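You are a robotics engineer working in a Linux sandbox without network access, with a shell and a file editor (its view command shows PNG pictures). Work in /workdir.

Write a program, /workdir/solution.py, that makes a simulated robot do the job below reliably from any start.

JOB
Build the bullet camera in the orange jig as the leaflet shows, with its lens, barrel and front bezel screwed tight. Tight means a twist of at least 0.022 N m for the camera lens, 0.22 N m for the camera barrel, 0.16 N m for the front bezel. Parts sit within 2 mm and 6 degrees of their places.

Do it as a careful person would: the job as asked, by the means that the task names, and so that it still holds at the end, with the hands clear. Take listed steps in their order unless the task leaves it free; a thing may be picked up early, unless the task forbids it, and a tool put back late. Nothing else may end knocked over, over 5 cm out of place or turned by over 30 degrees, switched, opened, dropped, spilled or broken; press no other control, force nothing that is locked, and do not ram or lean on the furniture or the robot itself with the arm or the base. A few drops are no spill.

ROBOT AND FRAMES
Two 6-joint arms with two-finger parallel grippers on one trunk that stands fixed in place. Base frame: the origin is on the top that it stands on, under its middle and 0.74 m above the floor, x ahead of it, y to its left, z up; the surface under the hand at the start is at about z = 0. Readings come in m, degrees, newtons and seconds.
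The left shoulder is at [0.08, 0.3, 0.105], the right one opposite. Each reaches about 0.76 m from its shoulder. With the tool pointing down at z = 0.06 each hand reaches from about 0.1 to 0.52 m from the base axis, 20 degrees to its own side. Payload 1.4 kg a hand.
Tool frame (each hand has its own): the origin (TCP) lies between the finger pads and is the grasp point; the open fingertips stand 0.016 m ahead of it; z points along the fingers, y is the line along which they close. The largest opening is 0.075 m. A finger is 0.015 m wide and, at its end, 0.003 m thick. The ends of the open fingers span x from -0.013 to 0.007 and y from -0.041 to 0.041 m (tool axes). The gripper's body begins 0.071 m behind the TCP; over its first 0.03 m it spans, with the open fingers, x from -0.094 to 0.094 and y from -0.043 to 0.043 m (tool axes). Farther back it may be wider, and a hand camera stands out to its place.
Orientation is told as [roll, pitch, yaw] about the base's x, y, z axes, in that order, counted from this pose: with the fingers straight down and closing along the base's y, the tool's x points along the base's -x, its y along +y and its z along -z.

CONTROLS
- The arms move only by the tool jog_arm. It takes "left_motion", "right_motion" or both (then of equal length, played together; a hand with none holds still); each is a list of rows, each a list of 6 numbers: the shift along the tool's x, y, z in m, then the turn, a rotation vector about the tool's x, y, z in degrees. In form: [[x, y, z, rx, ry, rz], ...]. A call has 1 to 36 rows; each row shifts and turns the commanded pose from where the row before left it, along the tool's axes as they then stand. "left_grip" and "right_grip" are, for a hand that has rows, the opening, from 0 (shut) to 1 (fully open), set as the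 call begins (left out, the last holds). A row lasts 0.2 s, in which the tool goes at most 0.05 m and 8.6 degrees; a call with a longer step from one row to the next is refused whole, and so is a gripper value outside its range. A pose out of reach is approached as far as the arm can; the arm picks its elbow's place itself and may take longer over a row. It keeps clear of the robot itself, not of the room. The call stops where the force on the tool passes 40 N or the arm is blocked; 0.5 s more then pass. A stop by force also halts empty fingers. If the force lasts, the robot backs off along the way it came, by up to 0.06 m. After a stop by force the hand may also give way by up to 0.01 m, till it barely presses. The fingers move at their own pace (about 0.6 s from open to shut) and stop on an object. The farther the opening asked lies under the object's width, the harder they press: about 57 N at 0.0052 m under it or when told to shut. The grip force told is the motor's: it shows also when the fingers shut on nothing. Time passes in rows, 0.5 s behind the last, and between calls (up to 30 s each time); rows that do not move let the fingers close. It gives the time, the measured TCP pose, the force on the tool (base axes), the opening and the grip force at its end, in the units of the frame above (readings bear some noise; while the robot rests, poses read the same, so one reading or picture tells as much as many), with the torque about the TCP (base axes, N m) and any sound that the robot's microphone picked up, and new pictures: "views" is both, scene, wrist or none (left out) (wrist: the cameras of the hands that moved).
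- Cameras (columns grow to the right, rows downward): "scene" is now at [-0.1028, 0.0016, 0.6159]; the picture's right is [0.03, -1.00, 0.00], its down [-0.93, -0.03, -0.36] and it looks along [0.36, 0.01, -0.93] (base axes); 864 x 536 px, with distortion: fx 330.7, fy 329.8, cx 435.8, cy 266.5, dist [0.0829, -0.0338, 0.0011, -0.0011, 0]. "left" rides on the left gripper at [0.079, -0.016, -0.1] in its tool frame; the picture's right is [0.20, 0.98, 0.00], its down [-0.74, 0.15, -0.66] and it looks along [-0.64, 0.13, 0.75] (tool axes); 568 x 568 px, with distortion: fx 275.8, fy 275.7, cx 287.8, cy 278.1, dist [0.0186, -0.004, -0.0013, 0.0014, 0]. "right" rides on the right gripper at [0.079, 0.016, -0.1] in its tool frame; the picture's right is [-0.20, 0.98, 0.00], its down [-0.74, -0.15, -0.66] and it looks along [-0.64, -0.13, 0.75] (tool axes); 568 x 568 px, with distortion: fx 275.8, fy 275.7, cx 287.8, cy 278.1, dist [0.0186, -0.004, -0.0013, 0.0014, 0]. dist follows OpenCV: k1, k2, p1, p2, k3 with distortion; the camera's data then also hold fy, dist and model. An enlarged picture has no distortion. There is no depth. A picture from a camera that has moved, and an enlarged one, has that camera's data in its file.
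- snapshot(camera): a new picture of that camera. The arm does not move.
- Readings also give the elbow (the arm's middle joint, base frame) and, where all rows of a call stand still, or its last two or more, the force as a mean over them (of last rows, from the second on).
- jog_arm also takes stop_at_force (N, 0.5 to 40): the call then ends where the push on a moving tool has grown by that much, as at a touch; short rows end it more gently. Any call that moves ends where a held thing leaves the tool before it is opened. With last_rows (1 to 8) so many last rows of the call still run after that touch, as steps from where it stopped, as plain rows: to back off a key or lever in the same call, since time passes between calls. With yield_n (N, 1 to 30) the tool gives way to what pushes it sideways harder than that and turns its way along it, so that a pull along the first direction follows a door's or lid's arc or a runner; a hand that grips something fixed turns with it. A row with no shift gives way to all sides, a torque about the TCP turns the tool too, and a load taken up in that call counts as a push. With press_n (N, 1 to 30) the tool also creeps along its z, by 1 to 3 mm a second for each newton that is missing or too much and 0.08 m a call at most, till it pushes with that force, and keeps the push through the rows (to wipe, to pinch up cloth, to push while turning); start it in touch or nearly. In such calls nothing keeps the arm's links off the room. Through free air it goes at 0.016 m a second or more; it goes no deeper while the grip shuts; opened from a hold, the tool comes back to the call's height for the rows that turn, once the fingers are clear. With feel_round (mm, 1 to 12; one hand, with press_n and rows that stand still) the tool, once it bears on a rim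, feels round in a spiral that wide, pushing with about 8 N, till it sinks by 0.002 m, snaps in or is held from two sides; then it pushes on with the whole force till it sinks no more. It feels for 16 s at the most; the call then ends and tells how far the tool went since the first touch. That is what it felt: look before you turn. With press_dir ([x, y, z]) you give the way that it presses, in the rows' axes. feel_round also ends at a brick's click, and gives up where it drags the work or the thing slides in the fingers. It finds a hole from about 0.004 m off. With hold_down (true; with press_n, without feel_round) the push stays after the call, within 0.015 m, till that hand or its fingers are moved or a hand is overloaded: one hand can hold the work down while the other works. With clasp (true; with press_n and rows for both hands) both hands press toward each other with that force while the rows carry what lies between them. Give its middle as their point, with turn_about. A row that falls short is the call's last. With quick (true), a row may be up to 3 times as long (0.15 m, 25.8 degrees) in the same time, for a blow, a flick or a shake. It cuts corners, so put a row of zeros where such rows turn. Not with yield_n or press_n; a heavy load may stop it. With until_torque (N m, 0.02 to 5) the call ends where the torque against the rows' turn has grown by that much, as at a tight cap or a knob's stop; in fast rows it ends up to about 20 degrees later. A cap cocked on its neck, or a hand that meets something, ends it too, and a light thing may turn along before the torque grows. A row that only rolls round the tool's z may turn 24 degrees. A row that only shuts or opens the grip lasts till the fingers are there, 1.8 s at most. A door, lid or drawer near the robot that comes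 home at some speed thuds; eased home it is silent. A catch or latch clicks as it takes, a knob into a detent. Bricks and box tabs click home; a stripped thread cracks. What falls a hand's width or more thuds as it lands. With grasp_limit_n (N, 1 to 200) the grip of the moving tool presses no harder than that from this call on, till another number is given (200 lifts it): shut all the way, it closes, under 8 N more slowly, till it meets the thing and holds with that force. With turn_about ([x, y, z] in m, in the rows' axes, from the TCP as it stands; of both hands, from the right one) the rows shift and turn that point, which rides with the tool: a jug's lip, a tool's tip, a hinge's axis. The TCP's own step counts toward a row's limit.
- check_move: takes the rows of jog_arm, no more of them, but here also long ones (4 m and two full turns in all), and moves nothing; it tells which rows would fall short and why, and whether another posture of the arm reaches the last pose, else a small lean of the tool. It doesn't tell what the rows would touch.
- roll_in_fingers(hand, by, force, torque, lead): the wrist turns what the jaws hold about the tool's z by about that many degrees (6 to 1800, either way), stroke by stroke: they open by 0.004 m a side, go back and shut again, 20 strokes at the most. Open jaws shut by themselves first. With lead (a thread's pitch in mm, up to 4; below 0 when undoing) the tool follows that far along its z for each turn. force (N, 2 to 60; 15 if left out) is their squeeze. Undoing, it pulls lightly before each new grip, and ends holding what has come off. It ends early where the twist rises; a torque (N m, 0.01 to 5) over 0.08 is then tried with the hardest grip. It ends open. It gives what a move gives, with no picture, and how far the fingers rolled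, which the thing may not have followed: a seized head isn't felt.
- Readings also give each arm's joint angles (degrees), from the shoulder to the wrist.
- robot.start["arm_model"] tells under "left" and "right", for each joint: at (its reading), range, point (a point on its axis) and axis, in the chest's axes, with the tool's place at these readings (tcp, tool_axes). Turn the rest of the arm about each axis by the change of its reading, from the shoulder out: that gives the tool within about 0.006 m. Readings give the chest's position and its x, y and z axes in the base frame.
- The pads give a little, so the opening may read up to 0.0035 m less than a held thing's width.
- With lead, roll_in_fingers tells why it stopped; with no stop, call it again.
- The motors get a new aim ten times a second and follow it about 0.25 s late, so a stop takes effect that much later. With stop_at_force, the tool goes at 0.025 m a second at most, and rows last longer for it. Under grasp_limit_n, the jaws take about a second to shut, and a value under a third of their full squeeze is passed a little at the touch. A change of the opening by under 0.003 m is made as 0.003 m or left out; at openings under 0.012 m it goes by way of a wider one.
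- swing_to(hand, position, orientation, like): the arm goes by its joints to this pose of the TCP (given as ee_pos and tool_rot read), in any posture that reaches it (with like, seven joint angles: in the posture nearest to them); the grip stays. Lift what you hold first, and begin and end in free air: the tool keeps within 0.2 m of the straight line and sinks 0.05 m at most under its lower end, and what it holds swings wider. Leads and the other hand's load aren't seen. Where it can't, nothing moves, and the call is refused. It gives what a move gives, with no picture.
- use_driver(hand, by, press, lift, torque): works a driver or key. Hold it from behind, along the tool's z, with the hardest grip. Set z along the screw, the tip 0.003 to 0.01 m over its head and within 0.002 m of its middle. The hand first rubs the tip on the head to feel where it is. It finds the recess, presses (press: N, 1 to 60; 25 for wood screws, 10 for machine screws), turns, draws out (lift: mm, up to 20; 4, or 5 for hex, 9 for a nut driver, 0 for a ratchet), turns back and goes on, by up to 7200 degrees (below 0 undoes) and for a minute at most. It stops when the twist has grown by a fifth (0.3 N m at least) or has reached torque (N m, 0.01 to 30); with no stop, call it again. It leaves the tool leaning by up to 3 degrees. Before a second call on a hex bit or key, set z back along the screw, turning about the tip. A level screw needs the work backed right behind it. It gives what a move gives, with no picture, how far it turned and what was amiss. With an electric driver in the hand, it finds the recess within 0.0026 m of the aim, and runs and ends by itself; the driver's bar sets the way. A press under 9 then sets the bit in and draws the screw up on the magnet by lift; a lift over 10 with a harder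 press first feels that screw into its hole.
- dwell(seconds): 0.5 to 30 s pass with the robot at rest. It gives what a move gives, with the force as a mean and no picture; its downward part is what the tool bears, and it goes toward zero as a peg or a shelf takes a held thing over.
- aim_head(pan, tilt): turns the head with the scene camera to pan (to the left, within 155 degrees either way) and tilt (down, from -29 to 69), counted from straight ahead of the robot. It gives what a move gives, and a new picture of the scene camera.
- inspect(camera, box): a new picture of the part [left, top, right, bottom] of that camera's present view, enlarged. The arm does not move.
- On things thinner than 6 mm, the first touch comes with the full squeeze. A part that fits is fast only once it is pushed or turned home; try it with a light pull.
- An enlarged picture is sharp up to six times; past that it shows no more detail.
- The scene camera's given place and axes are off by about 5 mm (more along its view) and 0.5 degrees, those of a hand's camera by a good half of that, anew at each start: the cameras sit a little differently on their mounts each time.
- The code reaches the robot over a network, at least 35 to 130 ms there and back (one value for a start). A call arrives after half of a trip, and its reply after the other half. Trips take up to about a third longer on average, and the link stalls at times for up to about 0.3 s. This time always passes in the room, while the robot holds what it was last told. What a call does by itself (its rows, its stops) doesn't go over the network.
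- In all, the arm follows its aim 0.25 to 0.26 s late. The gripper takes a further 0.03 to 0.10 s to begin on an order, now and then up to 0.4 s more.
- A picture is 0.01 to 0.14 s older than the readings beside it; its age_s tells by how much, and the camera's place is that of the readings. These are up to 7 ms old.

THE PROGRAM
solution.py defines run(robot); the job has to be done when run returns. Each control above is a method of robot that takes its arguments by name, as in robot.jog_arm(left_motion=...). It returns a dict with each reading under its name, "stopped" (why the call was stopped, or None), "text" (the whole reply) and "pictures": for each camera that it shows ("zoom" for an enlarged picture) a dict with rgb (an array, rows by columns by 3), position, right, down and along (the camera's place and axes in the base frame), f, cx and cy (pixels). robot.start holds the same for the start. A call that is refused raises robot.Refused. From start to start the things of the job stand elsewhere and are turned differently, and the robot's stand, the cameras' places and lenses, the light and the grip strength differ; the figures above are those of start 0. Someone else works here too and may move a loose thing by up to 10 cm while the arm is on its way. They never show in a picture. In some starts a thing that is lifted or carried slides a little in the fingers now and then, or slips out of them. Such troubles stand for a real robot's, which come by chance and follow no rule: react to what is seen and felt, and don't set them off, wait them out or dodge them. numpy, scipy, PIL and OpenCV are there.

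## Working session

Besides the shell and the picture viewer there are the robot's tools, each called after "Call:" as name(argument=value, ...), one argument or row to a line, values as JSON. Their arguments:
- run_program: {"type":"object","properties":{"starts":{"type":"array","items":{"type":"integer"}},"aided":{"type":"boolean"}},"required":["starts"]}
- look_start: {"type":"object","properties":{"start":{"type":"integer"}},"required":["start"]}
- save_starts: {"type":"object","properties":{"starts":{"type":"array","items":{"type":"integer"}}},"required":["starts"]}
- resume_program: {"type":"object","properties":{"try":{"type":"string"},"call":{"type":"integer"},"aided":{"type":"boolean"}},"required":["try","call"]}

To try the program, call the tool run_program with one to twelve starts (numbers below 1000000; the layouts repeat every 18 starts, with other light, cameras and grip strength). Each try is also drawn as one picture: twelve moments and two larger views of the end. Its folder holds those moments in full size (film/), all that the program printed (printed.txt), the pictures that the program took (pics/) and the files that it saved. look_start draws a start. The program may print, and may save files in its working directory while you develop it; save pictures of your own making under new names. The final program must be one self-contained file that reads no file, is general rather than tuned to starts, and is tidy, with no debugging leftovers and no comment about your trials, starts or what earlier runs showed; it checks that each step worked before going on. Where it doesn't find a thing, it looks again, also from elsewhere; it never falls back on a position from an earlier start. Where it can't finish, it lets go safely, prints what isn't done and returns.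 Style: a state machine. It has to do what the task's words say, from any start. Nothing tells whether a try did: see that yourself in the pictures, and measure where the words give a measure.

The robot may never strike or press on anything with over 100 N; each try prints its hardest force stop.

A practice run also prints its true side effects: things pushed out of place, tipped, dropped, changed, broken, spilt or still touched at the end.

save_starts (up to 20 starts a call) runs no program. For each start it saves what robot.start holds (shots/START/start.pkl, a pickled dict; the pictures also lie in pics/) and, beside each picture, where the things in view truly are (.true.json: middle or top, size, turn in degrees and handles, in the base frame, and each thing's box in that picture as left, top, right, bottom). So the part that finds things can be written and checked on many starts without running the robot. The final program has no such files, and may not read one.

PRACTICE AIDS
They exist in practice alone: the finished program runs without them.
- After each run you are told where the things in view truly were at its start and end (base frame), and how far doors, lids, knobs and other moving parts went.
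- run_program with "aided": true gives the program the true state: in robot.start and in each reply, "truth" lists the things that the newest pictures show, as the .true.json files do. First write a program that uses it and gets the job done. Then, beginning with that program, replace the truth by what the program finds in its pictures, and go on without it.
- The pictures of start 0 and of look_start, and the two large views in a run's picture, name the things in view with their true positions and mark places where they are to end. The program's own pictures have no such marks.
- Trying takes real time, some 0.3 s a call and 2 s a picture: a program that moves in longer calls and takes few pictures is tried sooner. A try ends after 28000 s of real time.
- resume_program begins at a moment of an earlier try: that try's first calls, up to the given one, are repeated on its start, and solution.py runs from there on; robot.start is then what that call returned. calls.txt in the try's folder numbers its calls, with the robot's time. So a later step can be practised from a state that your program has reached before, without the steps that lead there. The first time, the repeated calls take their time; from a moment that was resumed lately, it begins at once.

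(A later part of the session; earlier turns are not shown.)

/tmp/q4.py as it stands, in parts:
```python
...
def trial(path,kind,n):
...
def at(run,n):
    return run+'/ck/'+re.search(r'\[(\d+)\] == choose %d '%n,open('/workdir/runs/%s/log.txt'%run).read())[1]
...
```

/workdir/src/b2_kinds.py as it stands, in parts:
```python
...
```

```bash
cd /workdir; cat /tmp/q4.py; cat /tmp/q.py; nproc; cat dev/off.py
```

```text
from q import *
rng=np.random.default_rng(0)
def trial(path,kind,n):
    j=ck(path);p=j.part=[t for t in j.loose if t.kind is kind][0];j.making_room=False;assert j.step.kind is kind
    for h in j.scene.hands: h.troubles=[]
    out=[]
    while len(out)<n:
        T=shift([rng.uniform(130,480),rng.uniform(-350,250),kind.grip[0]])@turn(Z,rng.uniform(0,6.28))@turn(X,np.pi/2)@shift(-kind.shape.middle)
        if gap(p.shape,T,j.scene.solids(p,*j.scene.hands))<8: continue
        p.put(T,spread(1,1,1,1));t=time.time();m=j.plan();out.append('%s/%.0fs'%('NONE%s'%p.middle.round() if not m else 'aside%.0f'%(tilt_of(m.goal)/DEG) if m.aside else 'ok',time.time()-t))
    print(kind.name,*out)
def at(run,n):
    return run+'/ck/'+re.search(r'\[(\d+)\] == choose %d '%n,open('/workdir/runs/%s/log.txt'%run).read())[1]
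if __name__=='__main__':
  trial('049_start67/ck/387',BRASS,6);trial(at('048_start60',3),BRASS,5);trial(at('048_start60',7),NYLON,5);trial(at('048_start56',8),NYLON,5)
import sys; sys.path.insert(0,'/tmp')
from p import *
def why(j,p):
    s=j.scene;P=j.pilot
    print(p.kind.name,p.middle.round(),'tilt',round(tilt_of(p.pose)/DEG),p.pose[:3,2],[(t.kind.name,t.middle.round()) for t in s.things if t is not p and gap(p.shape,p.pose,[(t.shape,t.pose)])<30 or norm(t.middle-p.middle)<110])
    solids=s.solids(p,*s.hands)+[TABLE];T=p.pose@turn(Z, 0 if p.kind.symmetry else np.arctan2(p.pose[2, 1], p.pose[2, 0]))@grasps(p.kind)
    names=['trunk']+[t.kind.name for t in s.things if t.found and t is not p]+['table']
    for h in s.hands:
        h.troubles=[]
        c=P._strain(h,T,25)+weakness(p.kind)/2;k=np.isfinite(c)
        if not k.any(): print(h.side,'none');continue
        q=h.arm.joints_for(T[k]);o=P.other(h);sh=hand_shape(round(2*(p.kind.grip[0]+PLAY)))
        g1=gap(sh,T[k],solids);g2=gap(sh,h.arm.read_pose(q),FOOT_BOXES+o.arm.links(P.parked(o)))-6
        g3=np.min([gap(a,b,solids)-5 for a,b in h.arm.links(q)[1:]],0)
        I=np.argwhere(k);m=np.min([g1,g2,g3],0)
        print(h.side,k.sum(),(g1>.7).sum(),(g2>.7).sum(),(m>.7).sum())
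        for i in np.argsort(-m)[:4]: print('   az %d pitch %d off %d'%(AZIMUTHS[I[i,0]]/DEG+.1,round(PITCHES[I[i,1]]/DEG),I[i,2]),'g %.1f %.1f %.1f c %.1f'%(g1[i],g2[i],g3[i],c[k][i]),(q[i]/DEG).round(),'slack %.1f'%(h.arm.slack(T[k][i])/DEG),[(n,round(float(g),1)) for n,so in zip(names,solids) for g in [gap(sh,T[k][i],[so])] if g<4])
if __name__=='__main__':
  j=first('040_start18');why(j,j.scene.the(LENS))
  j=first('040_start8');why(j,min((t for t in j.loose if t.kind is NYLON),key=lambda t:t.middle[0]))
  j=first('040_start4');[why(j,t) for t in j.loose if t.kind is BRASS]
2
from util import *
def ck(path):
    job,extra,n=pickle.load(open(glob.glob('/workdir/runs/'+path+'.pkl')[0],'rb'))
    K={k.name:k for k in Scene.KINDS}
    for t in job.scene.things: t.kind=K[t.kind.name];t.shape=t.kind.shape;t.fitted=t in job.fitted
    return job
```

```bash
cd /workdir; ./build.sh; cd /tmp; cat > /tmp/q5.py <<'E'
from q4 import *
trial('049_start67/ck/387',BRASS,1)
trial('049_start67/ck/387',BRASS,1)
trial(at('048_start60',3),BRASS,1)
trial(at('048_start60',3),BRASS,1)
trial(at('048_start60',7),NYLON,1)
trial(at('048_start60',7),NYLON,1)
E
(timeout 500 python3 -u /tmp/q5.py > /tmp/q5.out 2>&1 &) ; cd /workdir; cat src/a_geom.py src/b1_shape.py src/b2_kinds.py src/c_arm.py
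```

```text
"""Builds the bullet camera in the orange jig.

The parts are found by fitting edge models to enlarged pictures. The same fits
calibrate the arms, whose readings are some degrees off. A state machine then
takes the parts in the leaflet's order: find, plan, pick, fit, screw, check.

Lengths are in mm and angles in radians; a pose is a 4 x 4 matrix.
"""
import re
from contextlib import suppress
from copy import copy
from dataclasses import dataclass, field
from functools import cache, cached_property
from itertools import chain, islice, product

import cv2
import numpy as np
from scipy.spatial import ConvexHull
from scipy.spatial.transform import Rotation

DEG = np.pi / 180
X, Y, Z = np.eye(3)


class Setback(Exception):
    """A step did not work out; the state machine looks again and retries."""


class NoWay(Setback):
    """A move can't be planned; nothing has moved."""


# ---------------------------------------------------------------- poses

def shift(offset):
    """The pose (or stack of poses) of a pure translation."""
    offset = np.asarray(offset, float)
    pose = np.tile(np.eye(4), offset.shape[:-1] + (1, 1))
    pose[..., :3, 3] = offset
    return pose


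def lift(height):
    return shift(np.multiply.outer(height, Z))


def turn(axis, angle=1.0):
    """The pose (or stack of poses) of a pure rotation by axis * angle."""
    vector = np.asarray(axis, float) * np.asarray(angle, float)[..., None]
    pose = np.tile(np.eye(4), vector.shape[:-1] + (1, 1))
    matrix = Rotation.from_rotvec(vector.reshape(-1, 3)).as_matrix()
    pose[..., :3, :3] = matrix.reshape(vector.shape + (3,))
    return pose


def turned(pose, axis, angle=1.0):
    """The pose turned about an outer axis through its own origin."""
    origin = pose[..., :3, 3]
    return shift(origin) @ turn(axis, angle) @ shift(-origin) @ pose


def inv(pose):
    return np.linalg.inv(pose)


def apply(pose, points):
    return points @ np.swapaxes(pose[..., :3, :3], -1, -2) + pose[..., None, :3, 3]


def from_twist(twist):
    return shift(twist[..., :3]) @ turn(twist[..., 3:])


def to_twist(pose):
    return np.concatenate([pose[..., :3, 3], Rotation.from_matrix(pose[..., :3, :3]).as_rotvec()], -1)


def adjoint(pose):
    """Maps a small twist in the pose's own axes to the outer axes."""
    rotation = pose[:3, :3]
    result = np.zeros((6, 6))
    result[:3, :3] = result[3:, 3:] = rotation
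    result[:3, 3:] = np.cross(pose[:3, 3], rotation.T).T
    return result


def between(start, end, count):
    """Poses along the straight way from start (left out) to end."""
    share = np.arange(1, count + 1)[:, None] / count
    return start @ from_twist(share * to_twist(inv(start) @ end))


def paced(points, efforts):
    """Points along the line through the given ones, at most one unit of the efforts between these apart."""
    spent = np.r_[0, np.cumsum(efforts + 1e-6)]
    marks = np.linspace(0, spent[-1], int(spent[-1]) + 2)
    return np.column_stack([np.interp(marks, spent, column) for column in points.T])


def norm(vector):
    return np.linalg.norm(vector, axis=-1)


def unit(vector):
    return vector / (norm(vector)[..., None] + 1e-12)


def wrap(angle):
    return (angle + np.pi) % (2 * np.pi) - np.pi


def yaw_of(pose):
    return np.arctan2(pose[..., 1, 0], pose[..., 0, 0])


def tilt_of(pose):
    return np.arccos(np.clip(pose[..., 2, 2], -1, 1))



# ---------------------------------------------------------------- shapes

class Shape:
    """A thing's edges, solids and colours in its own axes, z up from its foot."""

    def __init__(self, roughness=0.2):
        self.roughness = roughness
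        self.edges = np.zeros((0, 2, 3))
        self.skin = np.zeros((0, 3))
        self.flanks, self.tubes, self.hulls, self.paints = [], [], [], []

    @cached_property
    def middle(self):
        return (self.skin.min(0) + self.skin.max(0)) / 2

    @cached_property
    def radius(self):
        return norm(self.skin - self.middle).max()

    @cached_property
    def height(self):
        return self.skin[:, 2].max()

    @staticmethod
    def ring(radius, z, at=(0, 0), count=16):
        angle = np.arange(count) * 2 * np.pi / count
        return np.c_[at[0] + radius * np.cos(angle), at[1] + radius * np.sin(angle), np.full(count, z)]

    def _add_edges(self, points, stretches):
        self.edges = np.concatenate([self.edges, np.stack(np.broadcast_arrays(points, stretches), 1)])
        return self

    def circle(self, radius, z, at=(0, 0), count=48):
        stretch = 2 * np.pi * radius / max(count, 1)
        return self._add_edges(self.ring(radius, z, at, count), np.cross(Z, self.ring(stretch, 0, count=count)))

    def line(self, corners, count=8):
        for start, end in zip(np.array(corners[:-1], float), np.array(corners[1:], float)):
            self._add_edges(start + np.linspace(0.1, 0.9, count)[:, None] * (end - start),
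                            (end - start) / max(count, 1))
        return self

    def rectangle(self, half, z, at=(0, 0), count=8):
        signs = (1, 1), (-1, 1), (-1, -1), (1, -1), (1, 1)
        return self.line([(at[0] + a * half[0], at[1] + b * half[1], z) for a, b in signs], count)

    def tube(self, radius, low, high, bore=0, at=(0, 0), rims=(48, 48), flank=6):
        """An upright tube, with so many edge points on its two rims and on each flank."""
        for z, count in zip((low, high), rims):
            for rim in filter(None, (radius, bore)):
                self.circle(rim, z, at, count)
        self.tubes.append((np.array(at), radius, bore, low, high))
        if flank:
            levels = low + (high - low) * np.linspace(0.1, 0.9, flank)
            self.flanks.append((np.array(at), radius, levels, Z * (high - low) / flank))
        levels = np.linspace(low, high, 2 + int((high - low) / max(6, radius / 2)))
        self.skin = np.vstack([self.skin] + [self.ring(radius, z, at, 4 * int(2 + radius / 5)) for z in levels])
        return self

    def sleeve(self, radius, low, high, bore=0, bevel=0.4):
        """A tube with chamfered rims."""
        self.tube(radius, low + bevel, high - bevel, bore, rims=(40, 40), flank=6 if high - low > 8 else 1)
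        return self.tube(radius - bevel, low, high, bore and bore + bevel, rims=(24, 24), flank=0)

    def hull(self, corners):
        """A convex solid without edges to look for."""
        self.hulls.append(np.unique(ConvexHull(corners).equations.round(4), axis=0))
        self.skin = np.vstack([self.skin, corners])
        return self

    def box(self, half, low, high, at=(0, 0), rims=(8, 8)):
        self.rectangle(half, low, at, rims[0]).rectangle(half, high, at, rims[1])
        return self.hull([(at[0] + a * half[0], at[1] + b * half[1], z)
                          for a in (-1, 0, 1) for b in (-1, 0, 1) for z in (low, high)])

    def paint(self, colour, *rings):
        """Notes the colour that the thing has on these rings of (radius, z)."""
        self.paints.append((colour, np.vstack([self.ring(*ring) for ring in rings])))
        return self

    def outline(self, eye):
        """The edge points that are seen from eye, and the stretch of edge that each stands for."""
        edges = [self.edges]
        for at, radius, levels, stretch in self.flanks:
            toward = eye[:2] - at
            spread = np.arccos(min(1, radius / norm(toward)))
            for angle in np.arctan2(toward[1], toward[0]) + np.array([spread, -spread]):
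                points = [*(at + radius * np.array([np.cos(angle), np.sin(angle)])), 0] + levels[:, None] * Z
                edges.append(np.stack(np.broadcast_arrays(points, stretch), 1))
        edges = np.concatenate(edges)
        return edges[~self.hides(edges[:, 0], eye)].transpose(1, 0, 2)

    def grown(self, by):
        """The shape with its solids grown by so much."""
        shape = copy(self)
        shape.tubes = [(at, radius + by, bore, low - by, high + by) for at, radius, bore, low, high in self.tubes]
        shape.hulls = [planes - [0, 0, 0, by] for planes in self.hulls]
        return shape

    def hides(self, points, eye, grow=-0.12):
        """Which of the points the solids, grown by so much, hide from eye."""
        rays = eye - points + 1e-9
        hidden = np.zeros(len(points), bool)
        a = (rays[:, :2] ** 2).sum(1)
        for at, radius, bore, low, high in self.tubes:
            b, c = ((points[:, :2] - at) * rays[:, :2]).sum(1), ((points[:, :2] - at) ** 2).sum(1)
            ends = (np.array([[low - grow], [high + grow]]) - points[:, 2]) / rays[:, 2]
            root = np.sqrt(np.maximum(b * b - a * (c - (radius + grow) ** 2), 0))
            enter = np.maximum(np.maximum(ends.min(0), 0), (-b - root) / a)
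            leave = np.minimum(np.minimum(ends.max(0), 1), (-b + root) / a)
            widest = np.maximum(enter * (a * enter + 2 * b), leave * (a * leave + 2 * b)) + c
            hidden |= (leave > enter) & ((widest > (bore - grow) ** 2) | (bore == 0))
        for planes in self.hulls:
            if (planes @ [*eye, 1]).max() < 12:
                continue  # A camera's own housing hides nothing.
            rate = rays @ planes[:, :3].T
            meet = (grow - planes[:, 3] - points @ planes[:, :3].T) / rate
            hidden |= np.where(rate > 0, meet, 1).min(1) > np.where(rate < 0, meet, 0).max(1)
        return hidden

    def distance(self, points):
        """How far the points are at least from the solids; below zero inside."""
        result = np.full(points.shape[:-1], np.inf)
        for at, radius, bore, low, high in self.tubes:
            out = norm(points[..., :2] - at)
            across = np.maximum(out - radius, bore - out) if bore else out - radius
            along = np.maximum(low - points[..., 2], points[..., 2] - high)
            result = np.minimum(result, np.maximum(across, along))
        for planes in self.hulls:
            result = np.minimum(result, (points @ planes[:, :3].T + planes[:, 3]).max(-1))
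        return result


def gap(shape, poses, solids):
    """The least distance, up to 30, between the shape at each of the poses and the (shape, pose) solids."""
    stack = poses.reshape(-1, 4, 4)
    result = np.full(len(stack), 30.0)
    middles = apply(stack, shape.middle[None])[:, 0]
    for other, pose in solids:
        near = other.distance(apply(inv(pose), middles)) < shape.radius + result
        near[near] = shape.distance(apply(inv(stack[near]) @ pose, other.middle[None])[:, 0]) < other.radius + 30
        if near.any():
            relative = inv(pose) @ stack[near]
            result[near] = np.min([result[near], other.distance(apply(relative, shape.skin)).min(1),
                                   shape.distance(apply(inv(relative), other.skin)).min(1)], axis=0)
    return result.reshape(poses.shape[:-2])


def in_sight(points, eye, solids):
    """Which of the points none of the (shape, pose) solids hides from eye."""
    result = np.ones(len(points), bool)
    rays = unit(points - eye)
    for shape, pose in solids:
        toward = pose[:3, :3] @ shape.middle + pose[:3, 3] - eye
        near = result & (toward @ toward - (rays @ toward) ** 2 < shape.radius ** 2)
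        if near.any():
            result[near] = ~shape.hides(apply(inv(pose), points[near]), apply(inv(pose), eye)[0], grow=0.4)
    return result


RODS = (-17, 0), (17, 0)


def jig_shape():
    shape = Shape().box((55, 40), 0, 6, rims=(12, 12)).box((30.3, 24.2), 6, 10, rims=(12, 0))
    shape.rectangle((30.3, 24.2), 18, count=12).rectangle((19.3, 14.9), 18, count=4)
    for a in (-1, 1):
        shape.box((6.4, 24.2), 10, 18, (a * 23.8, 0), (0, 0)).box((30.3, 5.4), 10, 18, (0, a * 18.7), (0, 0))
        for b in (-1, 1):
            shape.circle(3.6, 6, (a * 46.8, b * 31.4), 8)
    return shape.paint("orange", (22.5, 18))


def ribbed_board_shape():
    shape = Shape().box((85, 80), 0, 8, rims=(20, 20))
    for x, y, apart, half in (-44, 42, 15, 26), (44, 42, 12, 15), (44, -42, 12, 15), (-44, -42, 12, 15):
        for side in (-1, 1):
            shape.box((2.5, half), 8, 16, (x + side * apart, y), (0, 3))
    return shape.paint("wood", (75, 8), (25, 8))


def peg_board_shape():
    shape = Shape().box((75, 45), 0, 8, rims=(20, 20)).tube(11.5, 8, 15, 7.3, (50, -24), (16, 16), 0)
    shape.tube(7.3, 8, 9, at=(50, -24), rims=(0, 0), flank=0)
    for at in (-50, -24), (-50, 24), (0, -24), (0, 24):
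        shape.tube(2, 8, 12, at=at, rims=(0, 0), flank=1)
    return shape.paint("wood", (38, 8), (15, 8))


def leaflet_shape():
    corners = [(-210, 55, 265), (-210, -96, 0), (210, -96, 0), (210, 55, 265), (-210, 55, 265)]
    return Shape().line(corners, 40).hull(corners + [(-210, 96, 0), (210, 96, 0)])


def cap_shape():
    shape = Shape().box((17.1, 12.5), 0, 13, rims=(4, 0)).sleeve(29, 13, 23).tube(24, 23, 35, rims=(24, 64))
    for at in RODS:
        shape.tube(4, 35, 39, at=at, rims=(12, 12), flank=2).tube(2, 39, 74, at=at, rims=(0, 0), flank=16)
        shape.tube(0.78, 74, 77.1, at=at, rims=(0, 8), flank=0)
    return shape.paint("pale", (10, 35), (22, 35))


def ring_shape():
    return Shape().sleeve(29, 0, 4, 25.55).paint("blue", (27.2, 4))


def board_shape(thickness=1.6, bore=0, chips=None):
    shape = Shape().tube(23, 0, thickness, bore, rims=(64, 64), flank=0)
    for at in RODS:
        shape.circle(2.5, thickness, at, 20)
    for a, b, row in product((-1, 1), (-1, 1), (-3, 0, 3)) if chips else ():
        shape.rectangle((1.65, 0.9), 2.4, (a * chips[0], b * chips[1] + row), 2)
    return shape


def power_board_shape():
    shape = board_shape(chips=(12.5, 12)).box((7, 7.7), 1.6, 10.3, (0, -6), (5, 5)).rectangle((7.3, 2.5), 10.7, (0, -6), 4)
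    shape.box((7, 4), 1.6, 10.4, (0, 11), (5, 5)).rectangle((5.5, 2.05), 10.7, (0, 11), 5)
    return shape.paint("green", (21.3, 1.6))


def sensor_board_shape():
    shape = board_shape(chips=(11, 13.5)).sleeve(9.5, 1.2, 13.6, 6.35)
    for y in (-16.5, 16.5):
        shape.rectangle((3.5, 3), 2.7, (0, y), 4)
    return shape.paint("red", (21.3, 1.6))


def diode_ring_shape():
    shape = board_shape(6, 9.73)
    for angle in np.array([30, 54, 78, 102, 126, 150]) * DEG:
        for side in (-18, 18):
            at = side * np.cos(angle), side * np.sin(angle)
            shape.tube(2.6, 6, 9.5, at=at, rims=(8, 0), flank=1).circle(1.6, 10.2, at, 6)
    return shape.paint("dark", (12, 6))


def lens_shape():
    shape = Shape().tube(5.1, 0, 0.8, rims=(24, 0), flank=0).tube(6, 0.8, 6.1, rims=(0, 0), flank=1)
    shape.tube(7.2, 6.1, 15.2, rims=(32, 0), flank=5).tube(8.5, 15.2, 29.4, rims=(16, 32), flank=10)
    shape.tube(7.63, 29.4, 30.5, rims=(0, 32), flank=0).circle(6.07, 30.5, count=24)
    return shape.paint("dark", (8.53, 27), (8.53, 19), (7.23, 10))


def hood_shape():
    shape = Shape().tube(12.37, 0, 16.4, 9.13).tube(11.5, 16, 17.3, 10, rims=(0, 0), flank=0)
    return shape.paint("dark", (10.8, 17.3), (12.4, 12), (12.4, 5))


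def spacer_shape(height, colour):
    return Shape().sleeve(5, 0, height, 2.55).paint(colour, (3.8, height), (5, 0.7 * height), (5, 0.3 * height))


def barrel_shape():
    shape = Shape().tube(29, 0, 57.6, 24.6, rims=(0, 0), flank=12).tube(26.1, 57, 65, 24.8, rims=(0, 48), flank=2)
    for z in 0.6, 45.8, 48.8, 57.6:
        shape.circle(29, z)
    return shape.paint("pale", (29, 30), (29, 53))


def bezel_shape():
    shape = Shape(roughness=0.45).tube(29.8, 0.2, 13.7, rims=(64, 64)).circle(22.2, 14, count=64)
    return shape.paint("dark", (26, 14), (30, 7))


FINGERTIP = 15.5


def finger_shape(opening):
    """The outlines of both fingers as the hand's own camera sees them."""
    shape = Shape()
    for side in (-1, 1):
        for corners, count in (([(5, 0, 14.9), (-4.6, 0, 14.9)], 4), ([(6.6, 0.3, 14.9), (6.6, 2, 14.9)], 2),
                               ([(-4.6, 0, 14.9), (-17.6, 0, 0), (-41, 1.65, -25)], 10),
                               ([(6.6, 3.05, 14), (6.6, 7.65, -12.2), (6.6, 15.1, -30)], 12)):
            shape.line((np.array(corners) + Y * opening / 2) * [1, side, 1], count)
    shape.skin = shape.edges[:, 0]
    return shape


@cache
def hand_shape(opening):
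    """The solids of a gripper with its camera and motor."""
    shape = Shape()
    sections = [(FINGERTIP, -6, 3), (-12, -29, 7.7), (-36, -52, 17), (-50, -95, 21), (-71, -95, 24)]
    for side in (-1, 1):
        rings = np.array([[(x, side * (opening / 2 + y), z) for x in (7, (7 + back) / 2, back) for y in (0, thick)]
                          for z, back, thick in sections])
        for low, high in zip(rings, rings[1:]):
            shape.hull(np.linspace(low, high, 6).reshape(-1, 3))
    camera = Shape().box((12.5, 32), -12.5, 12.5).skin
    shape.hull(apply(shift([88, 0, -112]) @ turn(Y, -41 * DEG), camera)).box((51, 46), -92, -71, (-44, 0), (0, 0))
    return shape.tube(32, -200, -92, at=(-44, 0), rims=(0, 0), flank=0)


@dataclass(eq=False)
class Kind:
    """A sort of thing, and for a part how it is held."""
    name: str
    shape: Shape
    symmetry: int = 0       # in how many turns about its axis it looks the same; 0: in any
    grip: tuple = ()        # radius and height where it is held, and how far the fingertips go past there
    squeeze: float = 20     # newtons
    may_lie: bool = False
    wall: float = 0         # the radius of its wall, if it is held by that


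JIG = Kind("jig", jig_shape(), 2)
RIBBED_BOARD = Kind("ribbed board", ribbed_board_shape(), 1)
PEG_BOARD = Kind("peg board", peg_board_shape(), 1)
LEAFLET = Kind("leaflet", leaflet_shape(), 1)
CAP = Kind("tail cap", cap_shape(), 2, (29, 18, 6), 30)
RING = Kind("sealing ring", ring_shape(), 0, (2, 2, 2.2), 15, wall=27)
POWER = Kind("power board", power_board_shape(), 1, (23, 0.8, 4.5))
BRASS = Kind("brass spacer", spacer_shape(12.35, "brass"), 0, (5, 7.5, 4.5), may_lie=True)
SENSOR = Kind("sensor board", sensor_board_shape(), 2, (9.5, 9, 4.5))
LENS = Kind("camera lens", lens_shape(), 0, (8.5, 24, 5.5), may_lie=True)
NYLON = Kind("nylon spacer", spacer_shape(14, "pale"), 0, (5, 8.5, 5), may_lie=True)
DIODES = Kind("diode ring", diode_ring_shape(), 2, (23, 3, 6))
HOOD = Kind("lens hood", hood_shape(), 0, (12.5, 12, 5), 2, may_lie=True)
BARREL = Kind("camera barrel", barrel_shape(), 0, (29, 30, 9), may_lie=True)
BEZEL = Kind("front bezel", bezel_shape(), 0, (30, 8.5, 5.5))

# ---------------------------------------------------------------- arms

class Kinematics:
    """One arm's geometry, as read from its motors and as calibrated.

    Its six angles have the same sense in both arms: the tool's rotation is
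    Rz(q0) Ry(q1 + q2 + q3) Rx(q4) Rz(q5).
    """
    SHOULDER = np.array([20.0, 0, 105])
    UPPER_ARM = np.array([0, 0, 264.0])
    FOREARM = np.array([-60.0, 0, 245])
    WRIST = np.array([0, 0, 74.0])
    HAND = np.array([44, 0, 166.3])
    HAND_MASS_AT = np.array([-37.0, 0, -110, 1])
    AXES = np.array([Z, Y, Y, Y, X, Z])
    LIMITS = np.array([[-145, -87, 8, -87, -80, -117], [145, 117, 174, 87, 80, 117]]) * DEG
    LINKS = {1: Shape().box((36, 50), -35, 300, rims=(0, 0)),
             2: Shape().box((40, 36), -30, 275, (-50, 0), (0, 0)),
             3: Shape().tube(36, -30, 45, rims=(0, 0)).box((66, 31), 45, 105, (-33, 0), (0, 0))}

    def __init__(self, foot):
        self.foot = foot
        self.offset = np.zeros(6)
        self.sag = np.zeros(6)
        self.stand = np.eye(4)

    def frames(self, joints):
        """The frames of the six joints and of the tool, as read."""
        links = [self.foot, self.SHOULDER, self.UPPER_ARM, self.FOREARM, self.WRIST, np.zeros(3)]
        steps = shift(links) @ turn(self.AXES, joints)
        frames = [steps[..., 0, :, :]]
        for index in range(1, 6):
            frames.append(frames[-1] @ steps[..., index, :, :])
        return np.stack(frames + [frames[-1] @ shift(self.HAND)], -3)

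    def read_pose(self, joints):
        return self.frames(joints)[..., 6, :, :]

    def read_joints(self, pose):
        """The inverse of read_pose; NaN where the arm is too short."""
        wrist = pose[..., :3, 3] - pose[..., :3, :3] @ self.HAND - self.foot
        swing = np.arctan2(wrist[..., 1], wrist[..., 0])
        hand = turn(Z, -swing) @ pose
        pitch = np.arctan2(hand[..., 0, 2], hand[..., 2, 2]) % (2 * np.pi)
        out = norm(wrist[..., :2]) - self.SHOULDER[0] - self.WRIST[2] * np.sin(pitch)
        up = wrist[..., 2] - self.SHOULDER[2] - self.WRIST[2] * np.cos(pitch)
        upper, fore = norm(self.UPPER_ARM), norm(self.FOREARM)
        with np.errstate(invalid="ignore"):
            bend = np.arccos((out ** 2 + up ** 2 - upper ** 2 - fore ** 2) / (2 * upper * fore))
        shoulder = np.arctan2(out, up) - np.arctan2(fore * np.sin(bend), upper + fore * np.cos(bend))
        elbow = bend - np.arctan2(self.FOREARM[0], self.FOREARM[2])
        return np.stack([swing, shoulder, elbow, pitch - shoulder - elbow,
                         -np.arcsin(np.clip(hand[..., 1, 2], -1, 1)),
                         np.arctan2(hand[..., 1, 0], hand[..., 1, 1])], -1)

    def screws(self, joints):
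        """Each joint's twist in the base frame, and the lever of the hand's weight about it."""
        frames = self.stand @ self.frames(joints)
        axes = np.einsum("...jab,jb->...ja", frames[..., :6, :3, :3], self.AXES)
        points = frames[..., :6, :3, 3]
        mass = (frames[..., 6:, :3, :] @ self.HAND_MASS_AT)
        return np.concatenate([np.cross(points, axes), axes], -1), np.cross(mass - points, axes)[..., 2]

    def true_pose(self, joints):
        joints = joints + self.offset
        return self.stand @ self.read_pose(joints + self.sag * self.screws(joints)[1])

    def joints_for(self, pose):
        """The inverse of true_pose."""
        sagged = self.read_joints(inv(self.stand) @ pose)
        return sagged - self.sag * self.screws(np.nan_to_num(sagged))[1] - self.offset

    def links(self, joints):
        """The arm's links as (shape, pose) solids."""
        frames = self.stand @ self.frames(joints + self.offset)
        return [(shape, frames[..., index, :, :]) for index, shape in self.LINKS.items()]

    @property
    def limits(self):
        """The joint angles that neither the controller nor the true end stops forbid."""
        return np.clip(self.LIMITS, *(0.98 * self.LIMITS - self.offset))

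    def elbow_room(self, joints):
        """How much further the elbow may fold before the hand, or sooner its camera, nears the upper arm."""
        elbow, pitch, swing, roll = np.moveaxis(joints[..., 2:], -1, 0) / DEG
        camera_inward = np.exp(-((roll - 10 * np.sign(self.foot[1]) - 0.5 * swing) / 25) ** 4)
        return (191.5 - 0.71 * pitch - camera_inward * (31.5 - 0.27 * pitch) - elbow) * DEG

    def shoulder_room(self, joints):
        """About how much further the shoulder may lean back before the wrist nears the first joint's axis."""
        wrist = self.frames(joints * [0, 1, 1, 1, 0, 0])[..., 4, :3, 3] - self.foot
        return (wrist[..., 0] - 70) / 250

    def path_through(self, corners):
        """Joint angles at short steps through the corners, bent so that the arm keeps clear of itself."""
        inside = np.clip(corners, *self.limits)
        path = paced(inside, abs(np.diff(inside, axis=0)).max(1) / (2 * DEG))
        for joint, sense, room in (2, 1, self.elbow_room(path)), (1, -1, self.shoulder_room(path)):
            wanted = np.minimum(np.linspace(room[0], room[-1], len(path)), 4 * DEG)
            path[:, joint] += sense * np.minimum(room - wanted, 0)
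        return np.vstack([corners[0], path])

    def joint_slack(self, joints):
        """How far the joint nearest to its end is from it."""
        low, high = self.limits
        return np.min([np.minimum(joints - low, high - joints).min(-1), self.elbow_room(joints),
                       self.shoulder_room(np.nan_to_num(joints))], axis=0)

    def slack(self, pose):
        """The joints' slack at a pose; below zero if it is out of reach."""
        return np.nan_to_num(self.joint_slack(self.joints_for(pose)), nan=-1)
```

```bash
cd /workdir; cat src/d_vision.py src/e_search.py src/f_belief.py
```

```text
# ---------------------------------------------------------------- pictures

@dataclass
class Fit:
    """A shape laid onto a picture: its pose in the camera's axes and how well that is known."""
    pose: np.ndarray
    information: np.ndarray
    score: float
    share_seen: float


class View:
    """An enlarged picture, in which shapes are found by their edges and colours."""
    # Hue and half its range in degrees, least and most saturation.
    HUES = {"blue": (220, 25, 0.3, 1), "green": (130, 40, 0.2, 1), "red": (0, 14, 0.3, 1),
            "orange": (17, 12, 0.4, 1), "brass": (42, 15, 0.55, 1), "wood": (32, 14, 0.25, 0.7)}

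    def __init__(self, picture, pose):
        self.focal, self.centre = picture["f"], np.array([picture["cx"], picture["cy"]])
        self.image = cv2.GaussianBlur(picture["rgb"].astype(np.float32), (0, 0), 1.0)
        self.size = np.array(self.image.shape[1::-1])
        self.pose = pose
        self.random = np.random.default_rng(0)
        self._maps = {}

    def project(self, points):
        return points[..., :2] / np.maximum(points[..., 2:], 1) * self.focal + self.centre

    def shows(self, pixels, margin=3):
        return ((pixels > margin) & (pixels < self.size - 1 - margin)).all(-1)

    def maps(self, step):
        """Edge directions and colours of the picture shrunk by step."""
        if step not in self._maps:
            image = cv2.resize(self.image, None, fx=1 / step, fy=1 / step, interpolation=cv2.INTER_AREA)
            dx, dy = (cv2.Sobel(np.log(image + 25), -1, *order) / 8 for order in ((1, 0), (0, 1)))
            xx, xy, yy = (cv2.GaussianBlur(term.sum(2), (0, 0), 0.6) for term in (dx * dx, dx * dy, dy * dy))
            power = xx + yy + 0.03 ** 2
            hue, saturation, value = cv2.split(cv2.cvtColor(image, cv2.COLOR_RGB2HSV))
            bright = np.percentile(value, 90)
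            masks = {"dark": (value < 0.6 * bright) & (value * saturation < 0.15 * bright),
                     "pale": (value > 0.42 * bright) & (saturation < 0.42)}
            for name, (middle, width, least, most) in self.HUES.items():
                masks[name] = ((abs((hue - middle + 180) % 360 - 180) < width) & (value > 0.15 * bright)
                               & (saturation > least) & (saturation <= most))
            self._maps[step] = {name: mask.astype(np.uint8) for name, mask in masks.items()}
            self._maps[step].update(straight=(xx - yy) / power, slanted=2 * xy / power)
        return self._maps[step]

    def outline(self, shape, pose):
        """The shape's edge points that face the camera, with their pixels, normals and weights."""
        points, stretches = shape.outline(inv(pose)[:3, 3])
        pixels = self.project(apply(pose, points))
        along = self.project(apply(pose, points + 0.1 * stretches)) - pixels
        return points, pixels, unit(along)[:, ::-1] * [1, -1], norm(along) / norm(along).sum()

    def clear(self, points, others):
        """Which points (camera axes) are in the picture and not behind one of the (shape, pose) others."""
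        return self.shows(self.project(points)) & in_sight(apply(self.pose, points), self.pose[:3, 3], others)

    def colour_share(self, shape, pose, others=()):
        """The share of the shape's surface that has the colour it should have."""
        matches = [[1.0]]
        for colour, points in shape.paints:
            points = apply(pose, points[~shape.hides(points, inv(pose)[:3, 3])])
            column, row = (self.project(points[self.clear(points, others)]) / 2).astype(int).T
            matches.append(self.maps(2)[colour][row, column])
        return np.concatenate(matches).mean()

    def colour_area(self, colour, place, reach):
        """How many square mm of this colour lie within reach of a place (camera axes)."""
        scale = self.focal / place[2] / 2
        left, top, right, bottom = np.maximum(0, np.add.outer([-reach * scale, reach * scale],
                                                              self.project(place) / 2).ravel()).astype(int)
        return self.maps(2)[colour][top:bottom, left:right].sum() / scale ** 2

    def _correlate(self, name, step, pixels, weights, reach):
        """The weighted sum of a map over the pixels, for all shifts up to reach."""
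        cells = np.rint((pixels + 0.5) / step - 0.5).astype(int)
        corner = cells.min(0)
        stamp = np.zeros(np.ptp(cells, axis=0)[::-1] + 1, np.float32)
        np.add.at(stamp, tuple((cells - corner).T[::-1]), weights)
        window = cv2.warpAffine(self.maps(step)[name], np.c_[np.eye(2), reach - corner],
                                tuple(np.add(stamp.shape[::-1], 2 * reach)), flags=cv2.INTER_NEAREST)
        return cv2.matchTemplate(window.astype(np.float32), stamp, cv2.TM_CCORR)

    def slide(self, shape, pose, reach, coloured=False, count=1):
        """Slides the shape across the line of sight by up to reach; gives the best (score, pose) pairs."""
        middle = apply(pose, shape.middle)[0]
        scale = self.focal / middle[2]
        step = max(1, round(scale * np.clip(min(shape.radius / 22, reach / 4), 0.4, 2.5)))
        cells = int(reach * scale / step) + 1
        _, pixels, normals, lengths = self.outline(shape, pose)
        across, down = normals.T
        score = (self._correlate("straight", step, pixels, (across ** 2 - down ** 2) * lengths, cells)
                 + self._correlate("slanted", step, pixels, 2 * across * down * lengths, cells))
        for colour, points in shape.paints if coloured else ():
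            points = points[~shape.hides(points, inv(pose)[:3, 3])]
            if len(points):
                share = self._correlate(colour, step, self.project(apply(pose, points)), 1 / len(points), cells)
                score *= 0.5 + 0.5 * share
        peaks = np.argwhere(score >= cv2.dilate(score, np.ones((5, 5))))
        results = []
        for row, column in peaks[np.argsort(-score[tuple(peaks.T)])[:count]]:
            moved = middle + np.array([column - cells, row - cells, 0]) * step / scale
            results.append((score[row, column], shift(moved - middle) @ pose))
        return results

    def _edges_across(self, pixels, normals, reach, finest):
        """For each pixel and each step of up to reach along its normal: the nearest edge and its strength."""
        steps = np.arange(-reach - 2, reach + 3)
        profiles = []
        for aside in (-2, 0, 2):
            spots = (pixels + aside * normals[:, ::-1] * [1, -1])[:, None] + steps[:, None] * normals[:, None]
            colours = cv2.remap(self.image, spots.astype(np.float32), None, cv2.INTER_LINEAR,
                                borderMode=cv2.BORDER_REPLICATE)
            profiles.append(0.6 * colours + 0.4 * colours.mean(2, keepdims=True))
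        profile, steps = np.mean(profiles, 0), steps[2:-2]
        slope = norm(profile[:, 2:] - profile[:, :-2]) / 2
        before, here, after = slope[:, :-2], slope[:, 1:-1], slope[:, 2:]
        peak = (here > before) & (here >= after) & (here > norm(profiles[2] - profiles[0])[:, 2:-2] / 2)
        contrast = peak * here / (profile[:, 2:-2].mean(2) + 25)
        offset = steps + np.clip((before - after) / np.minimum(2 * (before + after - 2 * here), -1e-9), -0.5, 0.5)
        strongest = np.argsort(-contrast, axis=1)[:, :6]
        offset, contrast = (np.take_along_axis(table, strongest, 1) for table in (offset, contrast))
        strength = np.interp(contrast, [0.006, 0.016, 0.06], [0, 0.7, 1])
        choice = (strength[:, None] / (finest + abs(offset[:, None] - steps[:, None]))).argmax(2)
        return np.take_along_axis(offset, choice, 1), np.take_along_axis(strength, choice, 1)

    def match(self, shape, pose, covariance, others=()):
        """Draws the shape's edges onto those of the picture.

        An edge easily catches its neighbour, so a swarm of poses round the given one settles, and the best wins.
        """
        start, prior = pose, inv(covariance)
        scale = self.focal / apply(pose, shape.middle)[0, 2]
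        finest = max(1.5, shape.roughness * scale)
        widest = max(2 * finest, scale * np.clip(shape.radius / 15, 1, 5))
        for width, swarm in (widest, 150), (widest / 2, 50), (finest, 1):
            points, pixels, normals, lengths = self.outline(shape, pose)
            seen = self.clear(apply(pose, points), others)
            if seen.sum() < 12:
                return Fit(start, prior, 0, 0)
            points, normals, placed = points[seen], normals[seen], apply(pose, points[seen])
            reach, rows = int(3 * width), np.arange(len(points))
            edges, strengths = self._edges_across(pixels[seen], normals, reach, finest)
            pull = np.c_[normals, -(normals * placed[:, :2]).sum(1) / placed[:, 2]]
            pull = pull * self.focal / placed[:, 2:] @ pose[:3, :3]
            jacobian = np.c_[pull, np.cross(points, pull)]
            products = (jacobian[:, :, None] * jacobian[:, None]).reshape(-1, 36)
            scatter = np.linalg.cholesky(inv(prior + 6 * products.mean(0).reshape(6, 6) / width ** 2))
            twists = np.linspace(0, 1.2, swarm)[:, None] * self.random.normal(size=(swarm, 6)) @ scatter.T
            back = to_twist(inv(pose) @ start)
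            for tolerance in [*np.geomspace(max(width, finest), finest, 5), finest, finest]:
                moved = twists @ jacobian.T
                cells = np.clip(np.rint(moved).astype(int) + reach, 0, 2 * reach)
                target, strength = edges[rows, cells], strengths[rows, cells]
                weight = strength / (1 + (2 * (target - moved) / tolerance) ** 2) ** 2 * (3 / finest) ** 2
                information = (weight @ products).reshape(-1, 6, 6)
                twists = np.linalg.solve(information + prior,
                                         (weight * target @ jacobian + prior @ back)[..., None])[..., 0]
            # Creases within the silhouette often don't show, so they count less.
            crease = np.all([shape.hides(apply(inv(pose), 2 * (placed + side * np.c_[normals, 0 * rows])),
                                         inv(pose)[:3, 3]) for side in (-0.4, 0.4)], axis=0)
            scores = np.average(strength * np.exp(-((target - twists @ jacobian.T) / finest) ** 2), 1,
                                lengths[seen] * np.where(crease, 0.5, 1))
            best = (scores - 0.01 * ((twists - back) @ prior * (twists - back)).sum(1)).argmax()
            pose = pose @ from_twist(twists[best])
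        return Fit(pose, information[best], scores[best], lengths[seen].sum())


# ---------------------------------------------------------------- searching

WORK_AREA = np.array([[-40, -580], [680, 520]])
ARM_FEET = {"left": np.array([60.0, 300, 0]), "right": np.array([60.0, -300, 0])}


def trunk_shape():
    shape = Shape().tube(58, 0, 15, rims=(0, 0)).box((35, 42), 0, 250, (-5, 0), (0, 0))
    for foot in ARM_FEET.values():
        shape.tube(50, 0, 65, at=foot[:2], rims=(0, 0))
    return shape


TRUNK = trunk_shape(), np.eye(4)
# The robot keeps its hands out of a box round each arm's foot and foot plate.
FOOT_BOXES = [(Shape().box((36, 100), 0, 67), shift(foot)) for foot in ARM_FEET.values()]
TABLE = Shape().box((2000, 2000), -200, 0), np.eye(4)


def spread(across, up, tilt, yaw):
    """A covariance from standard deviations in mm and degrees."""
    return np.diag(np.square([across, across, up, tilt * DEG, tilt * DEG, yaw * DEG]))


def table_grid(pitch):
    xs, ys = np.meshgrid(*(np.arange(low, high, pitch) for low, high in WORK_AREA.T))
    return np.c_[xs.ravel(), ys.ravel(), np.zeros(xs.size)]


def attitudes(kind, toppled):
    """The ways in which a thing may rest, about its middle: upright, or else leaning and lying."""
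    if toppled:
        leans = (14, 28, 90, 103) if kind.may_lie else (14, 28, 42)
        turns = [turn(Z, way * DEG) @ turn(X, lean * DEG)
                 for lean in leans for way in range(0, 360, 15 if lean > 45 else 45)]
    elif kind is LEAFLET:
        turns = turn(Z, np.arange(-120, -60, 1.5) * DEG)
    else:
        step = np.clip(7 / kind.shape.radius, 3 * DEG, 10 * DEG)
        turns = turn(Z, np.arange(0, 2 * np.pi / kind.symmetry, step) if kind.symmetry else [0])
    return np.array(turns) @ shift(-kind.shape.middle)


def rest_along_sight(view, shape, pose, solids):
    """Moves a pose along the line of sight until the shape rests on the table or on the solids."""
    ray = apply(pose, shape.middle)[0] - view.pose[:3, 3]
    skin = apply(pose, shape.skin)
    core = apply(pose, shape.skin + 2.5 * unit(shape.middle - shape.skin)) + Z
    above = skin.mean(0) + (shape.radius + 15) * Z
    for step in (np.arange(25) - skin[:, 2].min())[:, None] * ray / ray[2]:
        if in_sight(core + step, above + step, solids).all():
            return shift(step) @ pose
    return None


def propose(views, kind, solids, thorough):
    """Yields (view, place) for the spots that look most like a thing of this kind."""
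    shape, hits, places = kind.shape, [], []
    reach = np.clip(shape.radius, 60, 90)
    spots = table_grid(1.9 * reach) + Z * shape.middle[2]
    ways = attitudes(kind, False)[::7 if kind.grip else 2]
    if thorough and kind.grip:
        ways = np.concatenate([ways, attitudes(kind, True)[::5]])
    for view in views:
        for spot, seen in zip(spots, apply(inv(view.pose), spots)):
            if seen[2] < 100 or not view.shows(view.project(seen), -reach * view.focal / seen[2]):
                continue
            if thorough or all(view.colour_area(colour, seen, reach + 20) > 0.1 * shape.radius ** 2
                               for colour, _ in shape.paints):
                hits += [(score, view, view.pose @ pose) for way in inv(view.pose) @ shift(spot) @ ways
                         for score, pose in view.slide(shape, way, reach, True, 4) if score > 0.15]
    for _, view, pose in sorted(hits, key=lambda hit: -hit[0]):
        ray = apply(pose, shape.middle)[0] - view.pose[:3, 3]
        place = view.pose[:3, 3] + ray * (shape.middle[2] - view.pose[2, 3]) / ray[2]
        outside = (np.clip(place[:2], *WORK_AREA) != place[:2]).any()
        if outside or any(norm(place - other) < 0.7 * shape.radius + 4 for other in places):
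            continue
        if view.shows(view.project(apply(inv(view.pose) @ pose, shape.skin))).mean() > (0.8 if kind.grip else 0.5):
            places.append(place)
            pose = rest_along_sight(view, shape, pose, solids)
            if pose is not None and view.clear(apply(inv(view.pose) @ pose, shape.skin), solids).mean() > 0.4:
                yield view, apply(pose, shape.middle)[0]


def identify(view, kind, place, solids):
    """The likeliest (score, pose) of a thing of this kind whose middle is near place."""
    shape = kind.shape
    loose = spread(5, 5, 8 if kind.grip else 0.5, 10)
    best = 0, None
    for toppled in (False, True) if kind.grip else (False,):
        starts = [view.slide(shape, inv(view.pose) @ shift(place) @ way, 6 + shape.radius / 6, True)[0]
                  for way in attitudes(kind, toppled)]
        for _, pose in sorted(starts, key=lambda start: -start[0])[:3]:
            if toppled and kind.symmetry:
                pose = view.match(shape, pose, loose, solids).pose
                pose = max((view.slide(shape, pose @ shift(shape.middle) @ way, 2)[0]
                            for way in attitudes(kind, False)), key=lambda start: start[0])[1]
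            fit = view.match(shape, pose, loose, solids)
            score = fit.score * (0.5 + 0.5 * view.colour_share(shape, fit.pose, solids))
            score *= min(1, 0.1 + 1.3 * fit.share_seen) * (0.93 if toppled else 1)
            if score > best[0]:
                best = score, view.pose @ fit.pose
        if best[0] > 0.7:
            break
    return best


# ---------------------------------------------------------------- estimation

@dataclass
class Guess:
    """A pose, and the twist in its own axes by which it follows each of the filter's unknowns."""
    pose: np.ndarray
    slopes: np.ndarray

    def __matmul__(self, other):
        return Guess(self.pose @ other.pose, adjoint(inv(other.pose)) @ self.slopes + other.slopes)

    def inverse(self):
        return Guess(inv(self.pose), -adjoint(self.pose) @ self.slopes)


class Belief:
    """One Kalman filter over the cameras' mounts, the arms' errors and the things' poses."""
    SIZE = 6 * 28

    def __init__(self):
        self.unknowns = []
        self.covariance = np.zeros((self.SIZE, self.SIZE))

    def certain(self, pose):
        return Guess(pose, np.zeros((6, self.SIZE)))

    def doubt(self, guess):
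        return guess.slopes @ self.covariance @ guess.slopes.T

    def surprise(self, guess, measured, noise):
        """By how many standard deviations a measured pose misses the guess."""
        miss = to_twist(inv(guess.pose) @ measured)
        return np.sqrt(miss @ np.linalg.solve(self.doubt(guess) + noise, miss))

    def observe(self, predict, measured, noise):
        """Takes in a measured pose; predict() gives the guess of it."""
        before = [unknown.value.copy() for unknown in self.unknowns]
        change = np.zeros(self.SIZE)
        for _ in range(3):
            guess = predict()
            gain = self.covariance @ guess.slopes.T @ inv(self.doubt(guess) + noise)
            change = gain @ (to_twist(inv(guess.pose) @ measured) + guess.slopes @ change)
            for unknown, value in zip(self.unknowns, before):
                step = change[unknown.span]
                unknown.value[:] = value + step if value.ndim == 1 else value @ from_twist(step)
        keep = np.eye(self.SIZE) - gain @ guess.slopes
        self.covariance = keep @ self.covariance @ keep.T + gain @ noise @ gain.T


class Unknown:
    """Six of the filter's unknowns: a pose or a vector, which the filter changes in place."""

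    def __init__(self, belief, value, covariance):
        self.belief, self.value = belief, value
        self.span = slice(6 * len(belief.unknowns), 6 * len(belief.unknowns) + 6)
        self.slopes = np.eye(belief.SIZE)[self.span]
        belief.unknowns.append(self)
        self.loosen(covariance)

    def guess(self):
        return Guess(self.value.copy(), self.slopes)

    def loosen(self, covariance):
        self.belief.covariance[self.span, self.span] += covariance

    def become(self, guess, covariance):
        """Takes the value of a guess, with its doubt and some more."""
        mapping = np.eye(self.belief.SIZE)
        mapping[self.span] = guess.slopes
        self.belief.covariance = mapping @ self.belief.covariance @ mapping.T
        self.value[:] = guess.pose
        self.loosen(covariance)


class Thing:
    """A fixture or a part. Its unknown is its pose on its carrier: a hand, another thing or the table (None)."""

    def __init__(self, belief, kind):
        self.kind, self.shape = kind, kind.shape
        self.unknown = Unknown(belief, shift([*WORK_AREA.mean(0), 0]), 0)
        self.carrier = None
        self.found = self.fitted = self.tight = False
        self.mistaken_at = []

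    def guess(self):
        return self.carrier.guess() @ self.unknown.guess() if self.carrier else self.unknown.guess()

    @property
    def pose(self):
        return self.guess().pose

    @property
    def middle(self):
        return apply(self.pose, self.shape.middle)[0]

    @property
    def top(self):
        return apply(self.pose, self.shape.skin)[:, 2].max()

    def loosen(self, covariance):
        """Allows for its having moved about its middle."""
        about_middle = adjoint(shift(self.shape.middle))
        self.unknown.loosen(about_middle @ covariance @ about_middle.T)

    def lose(self):
        self.pass_to(None, 0)
        self.found = False

    def put(self, pose, covariance, carrier=None):
        self.carrier, self.found = carrier, True
        self.unknown.become(self.unknown.belief.certain(pose), covariance)

    def pass_to(self, carrier, covariance):
        self.unknown.become(carrier.guess().inverse() @ self.guess() if carrier else self.guess(), covariance)
        self.carrier = carrier
```

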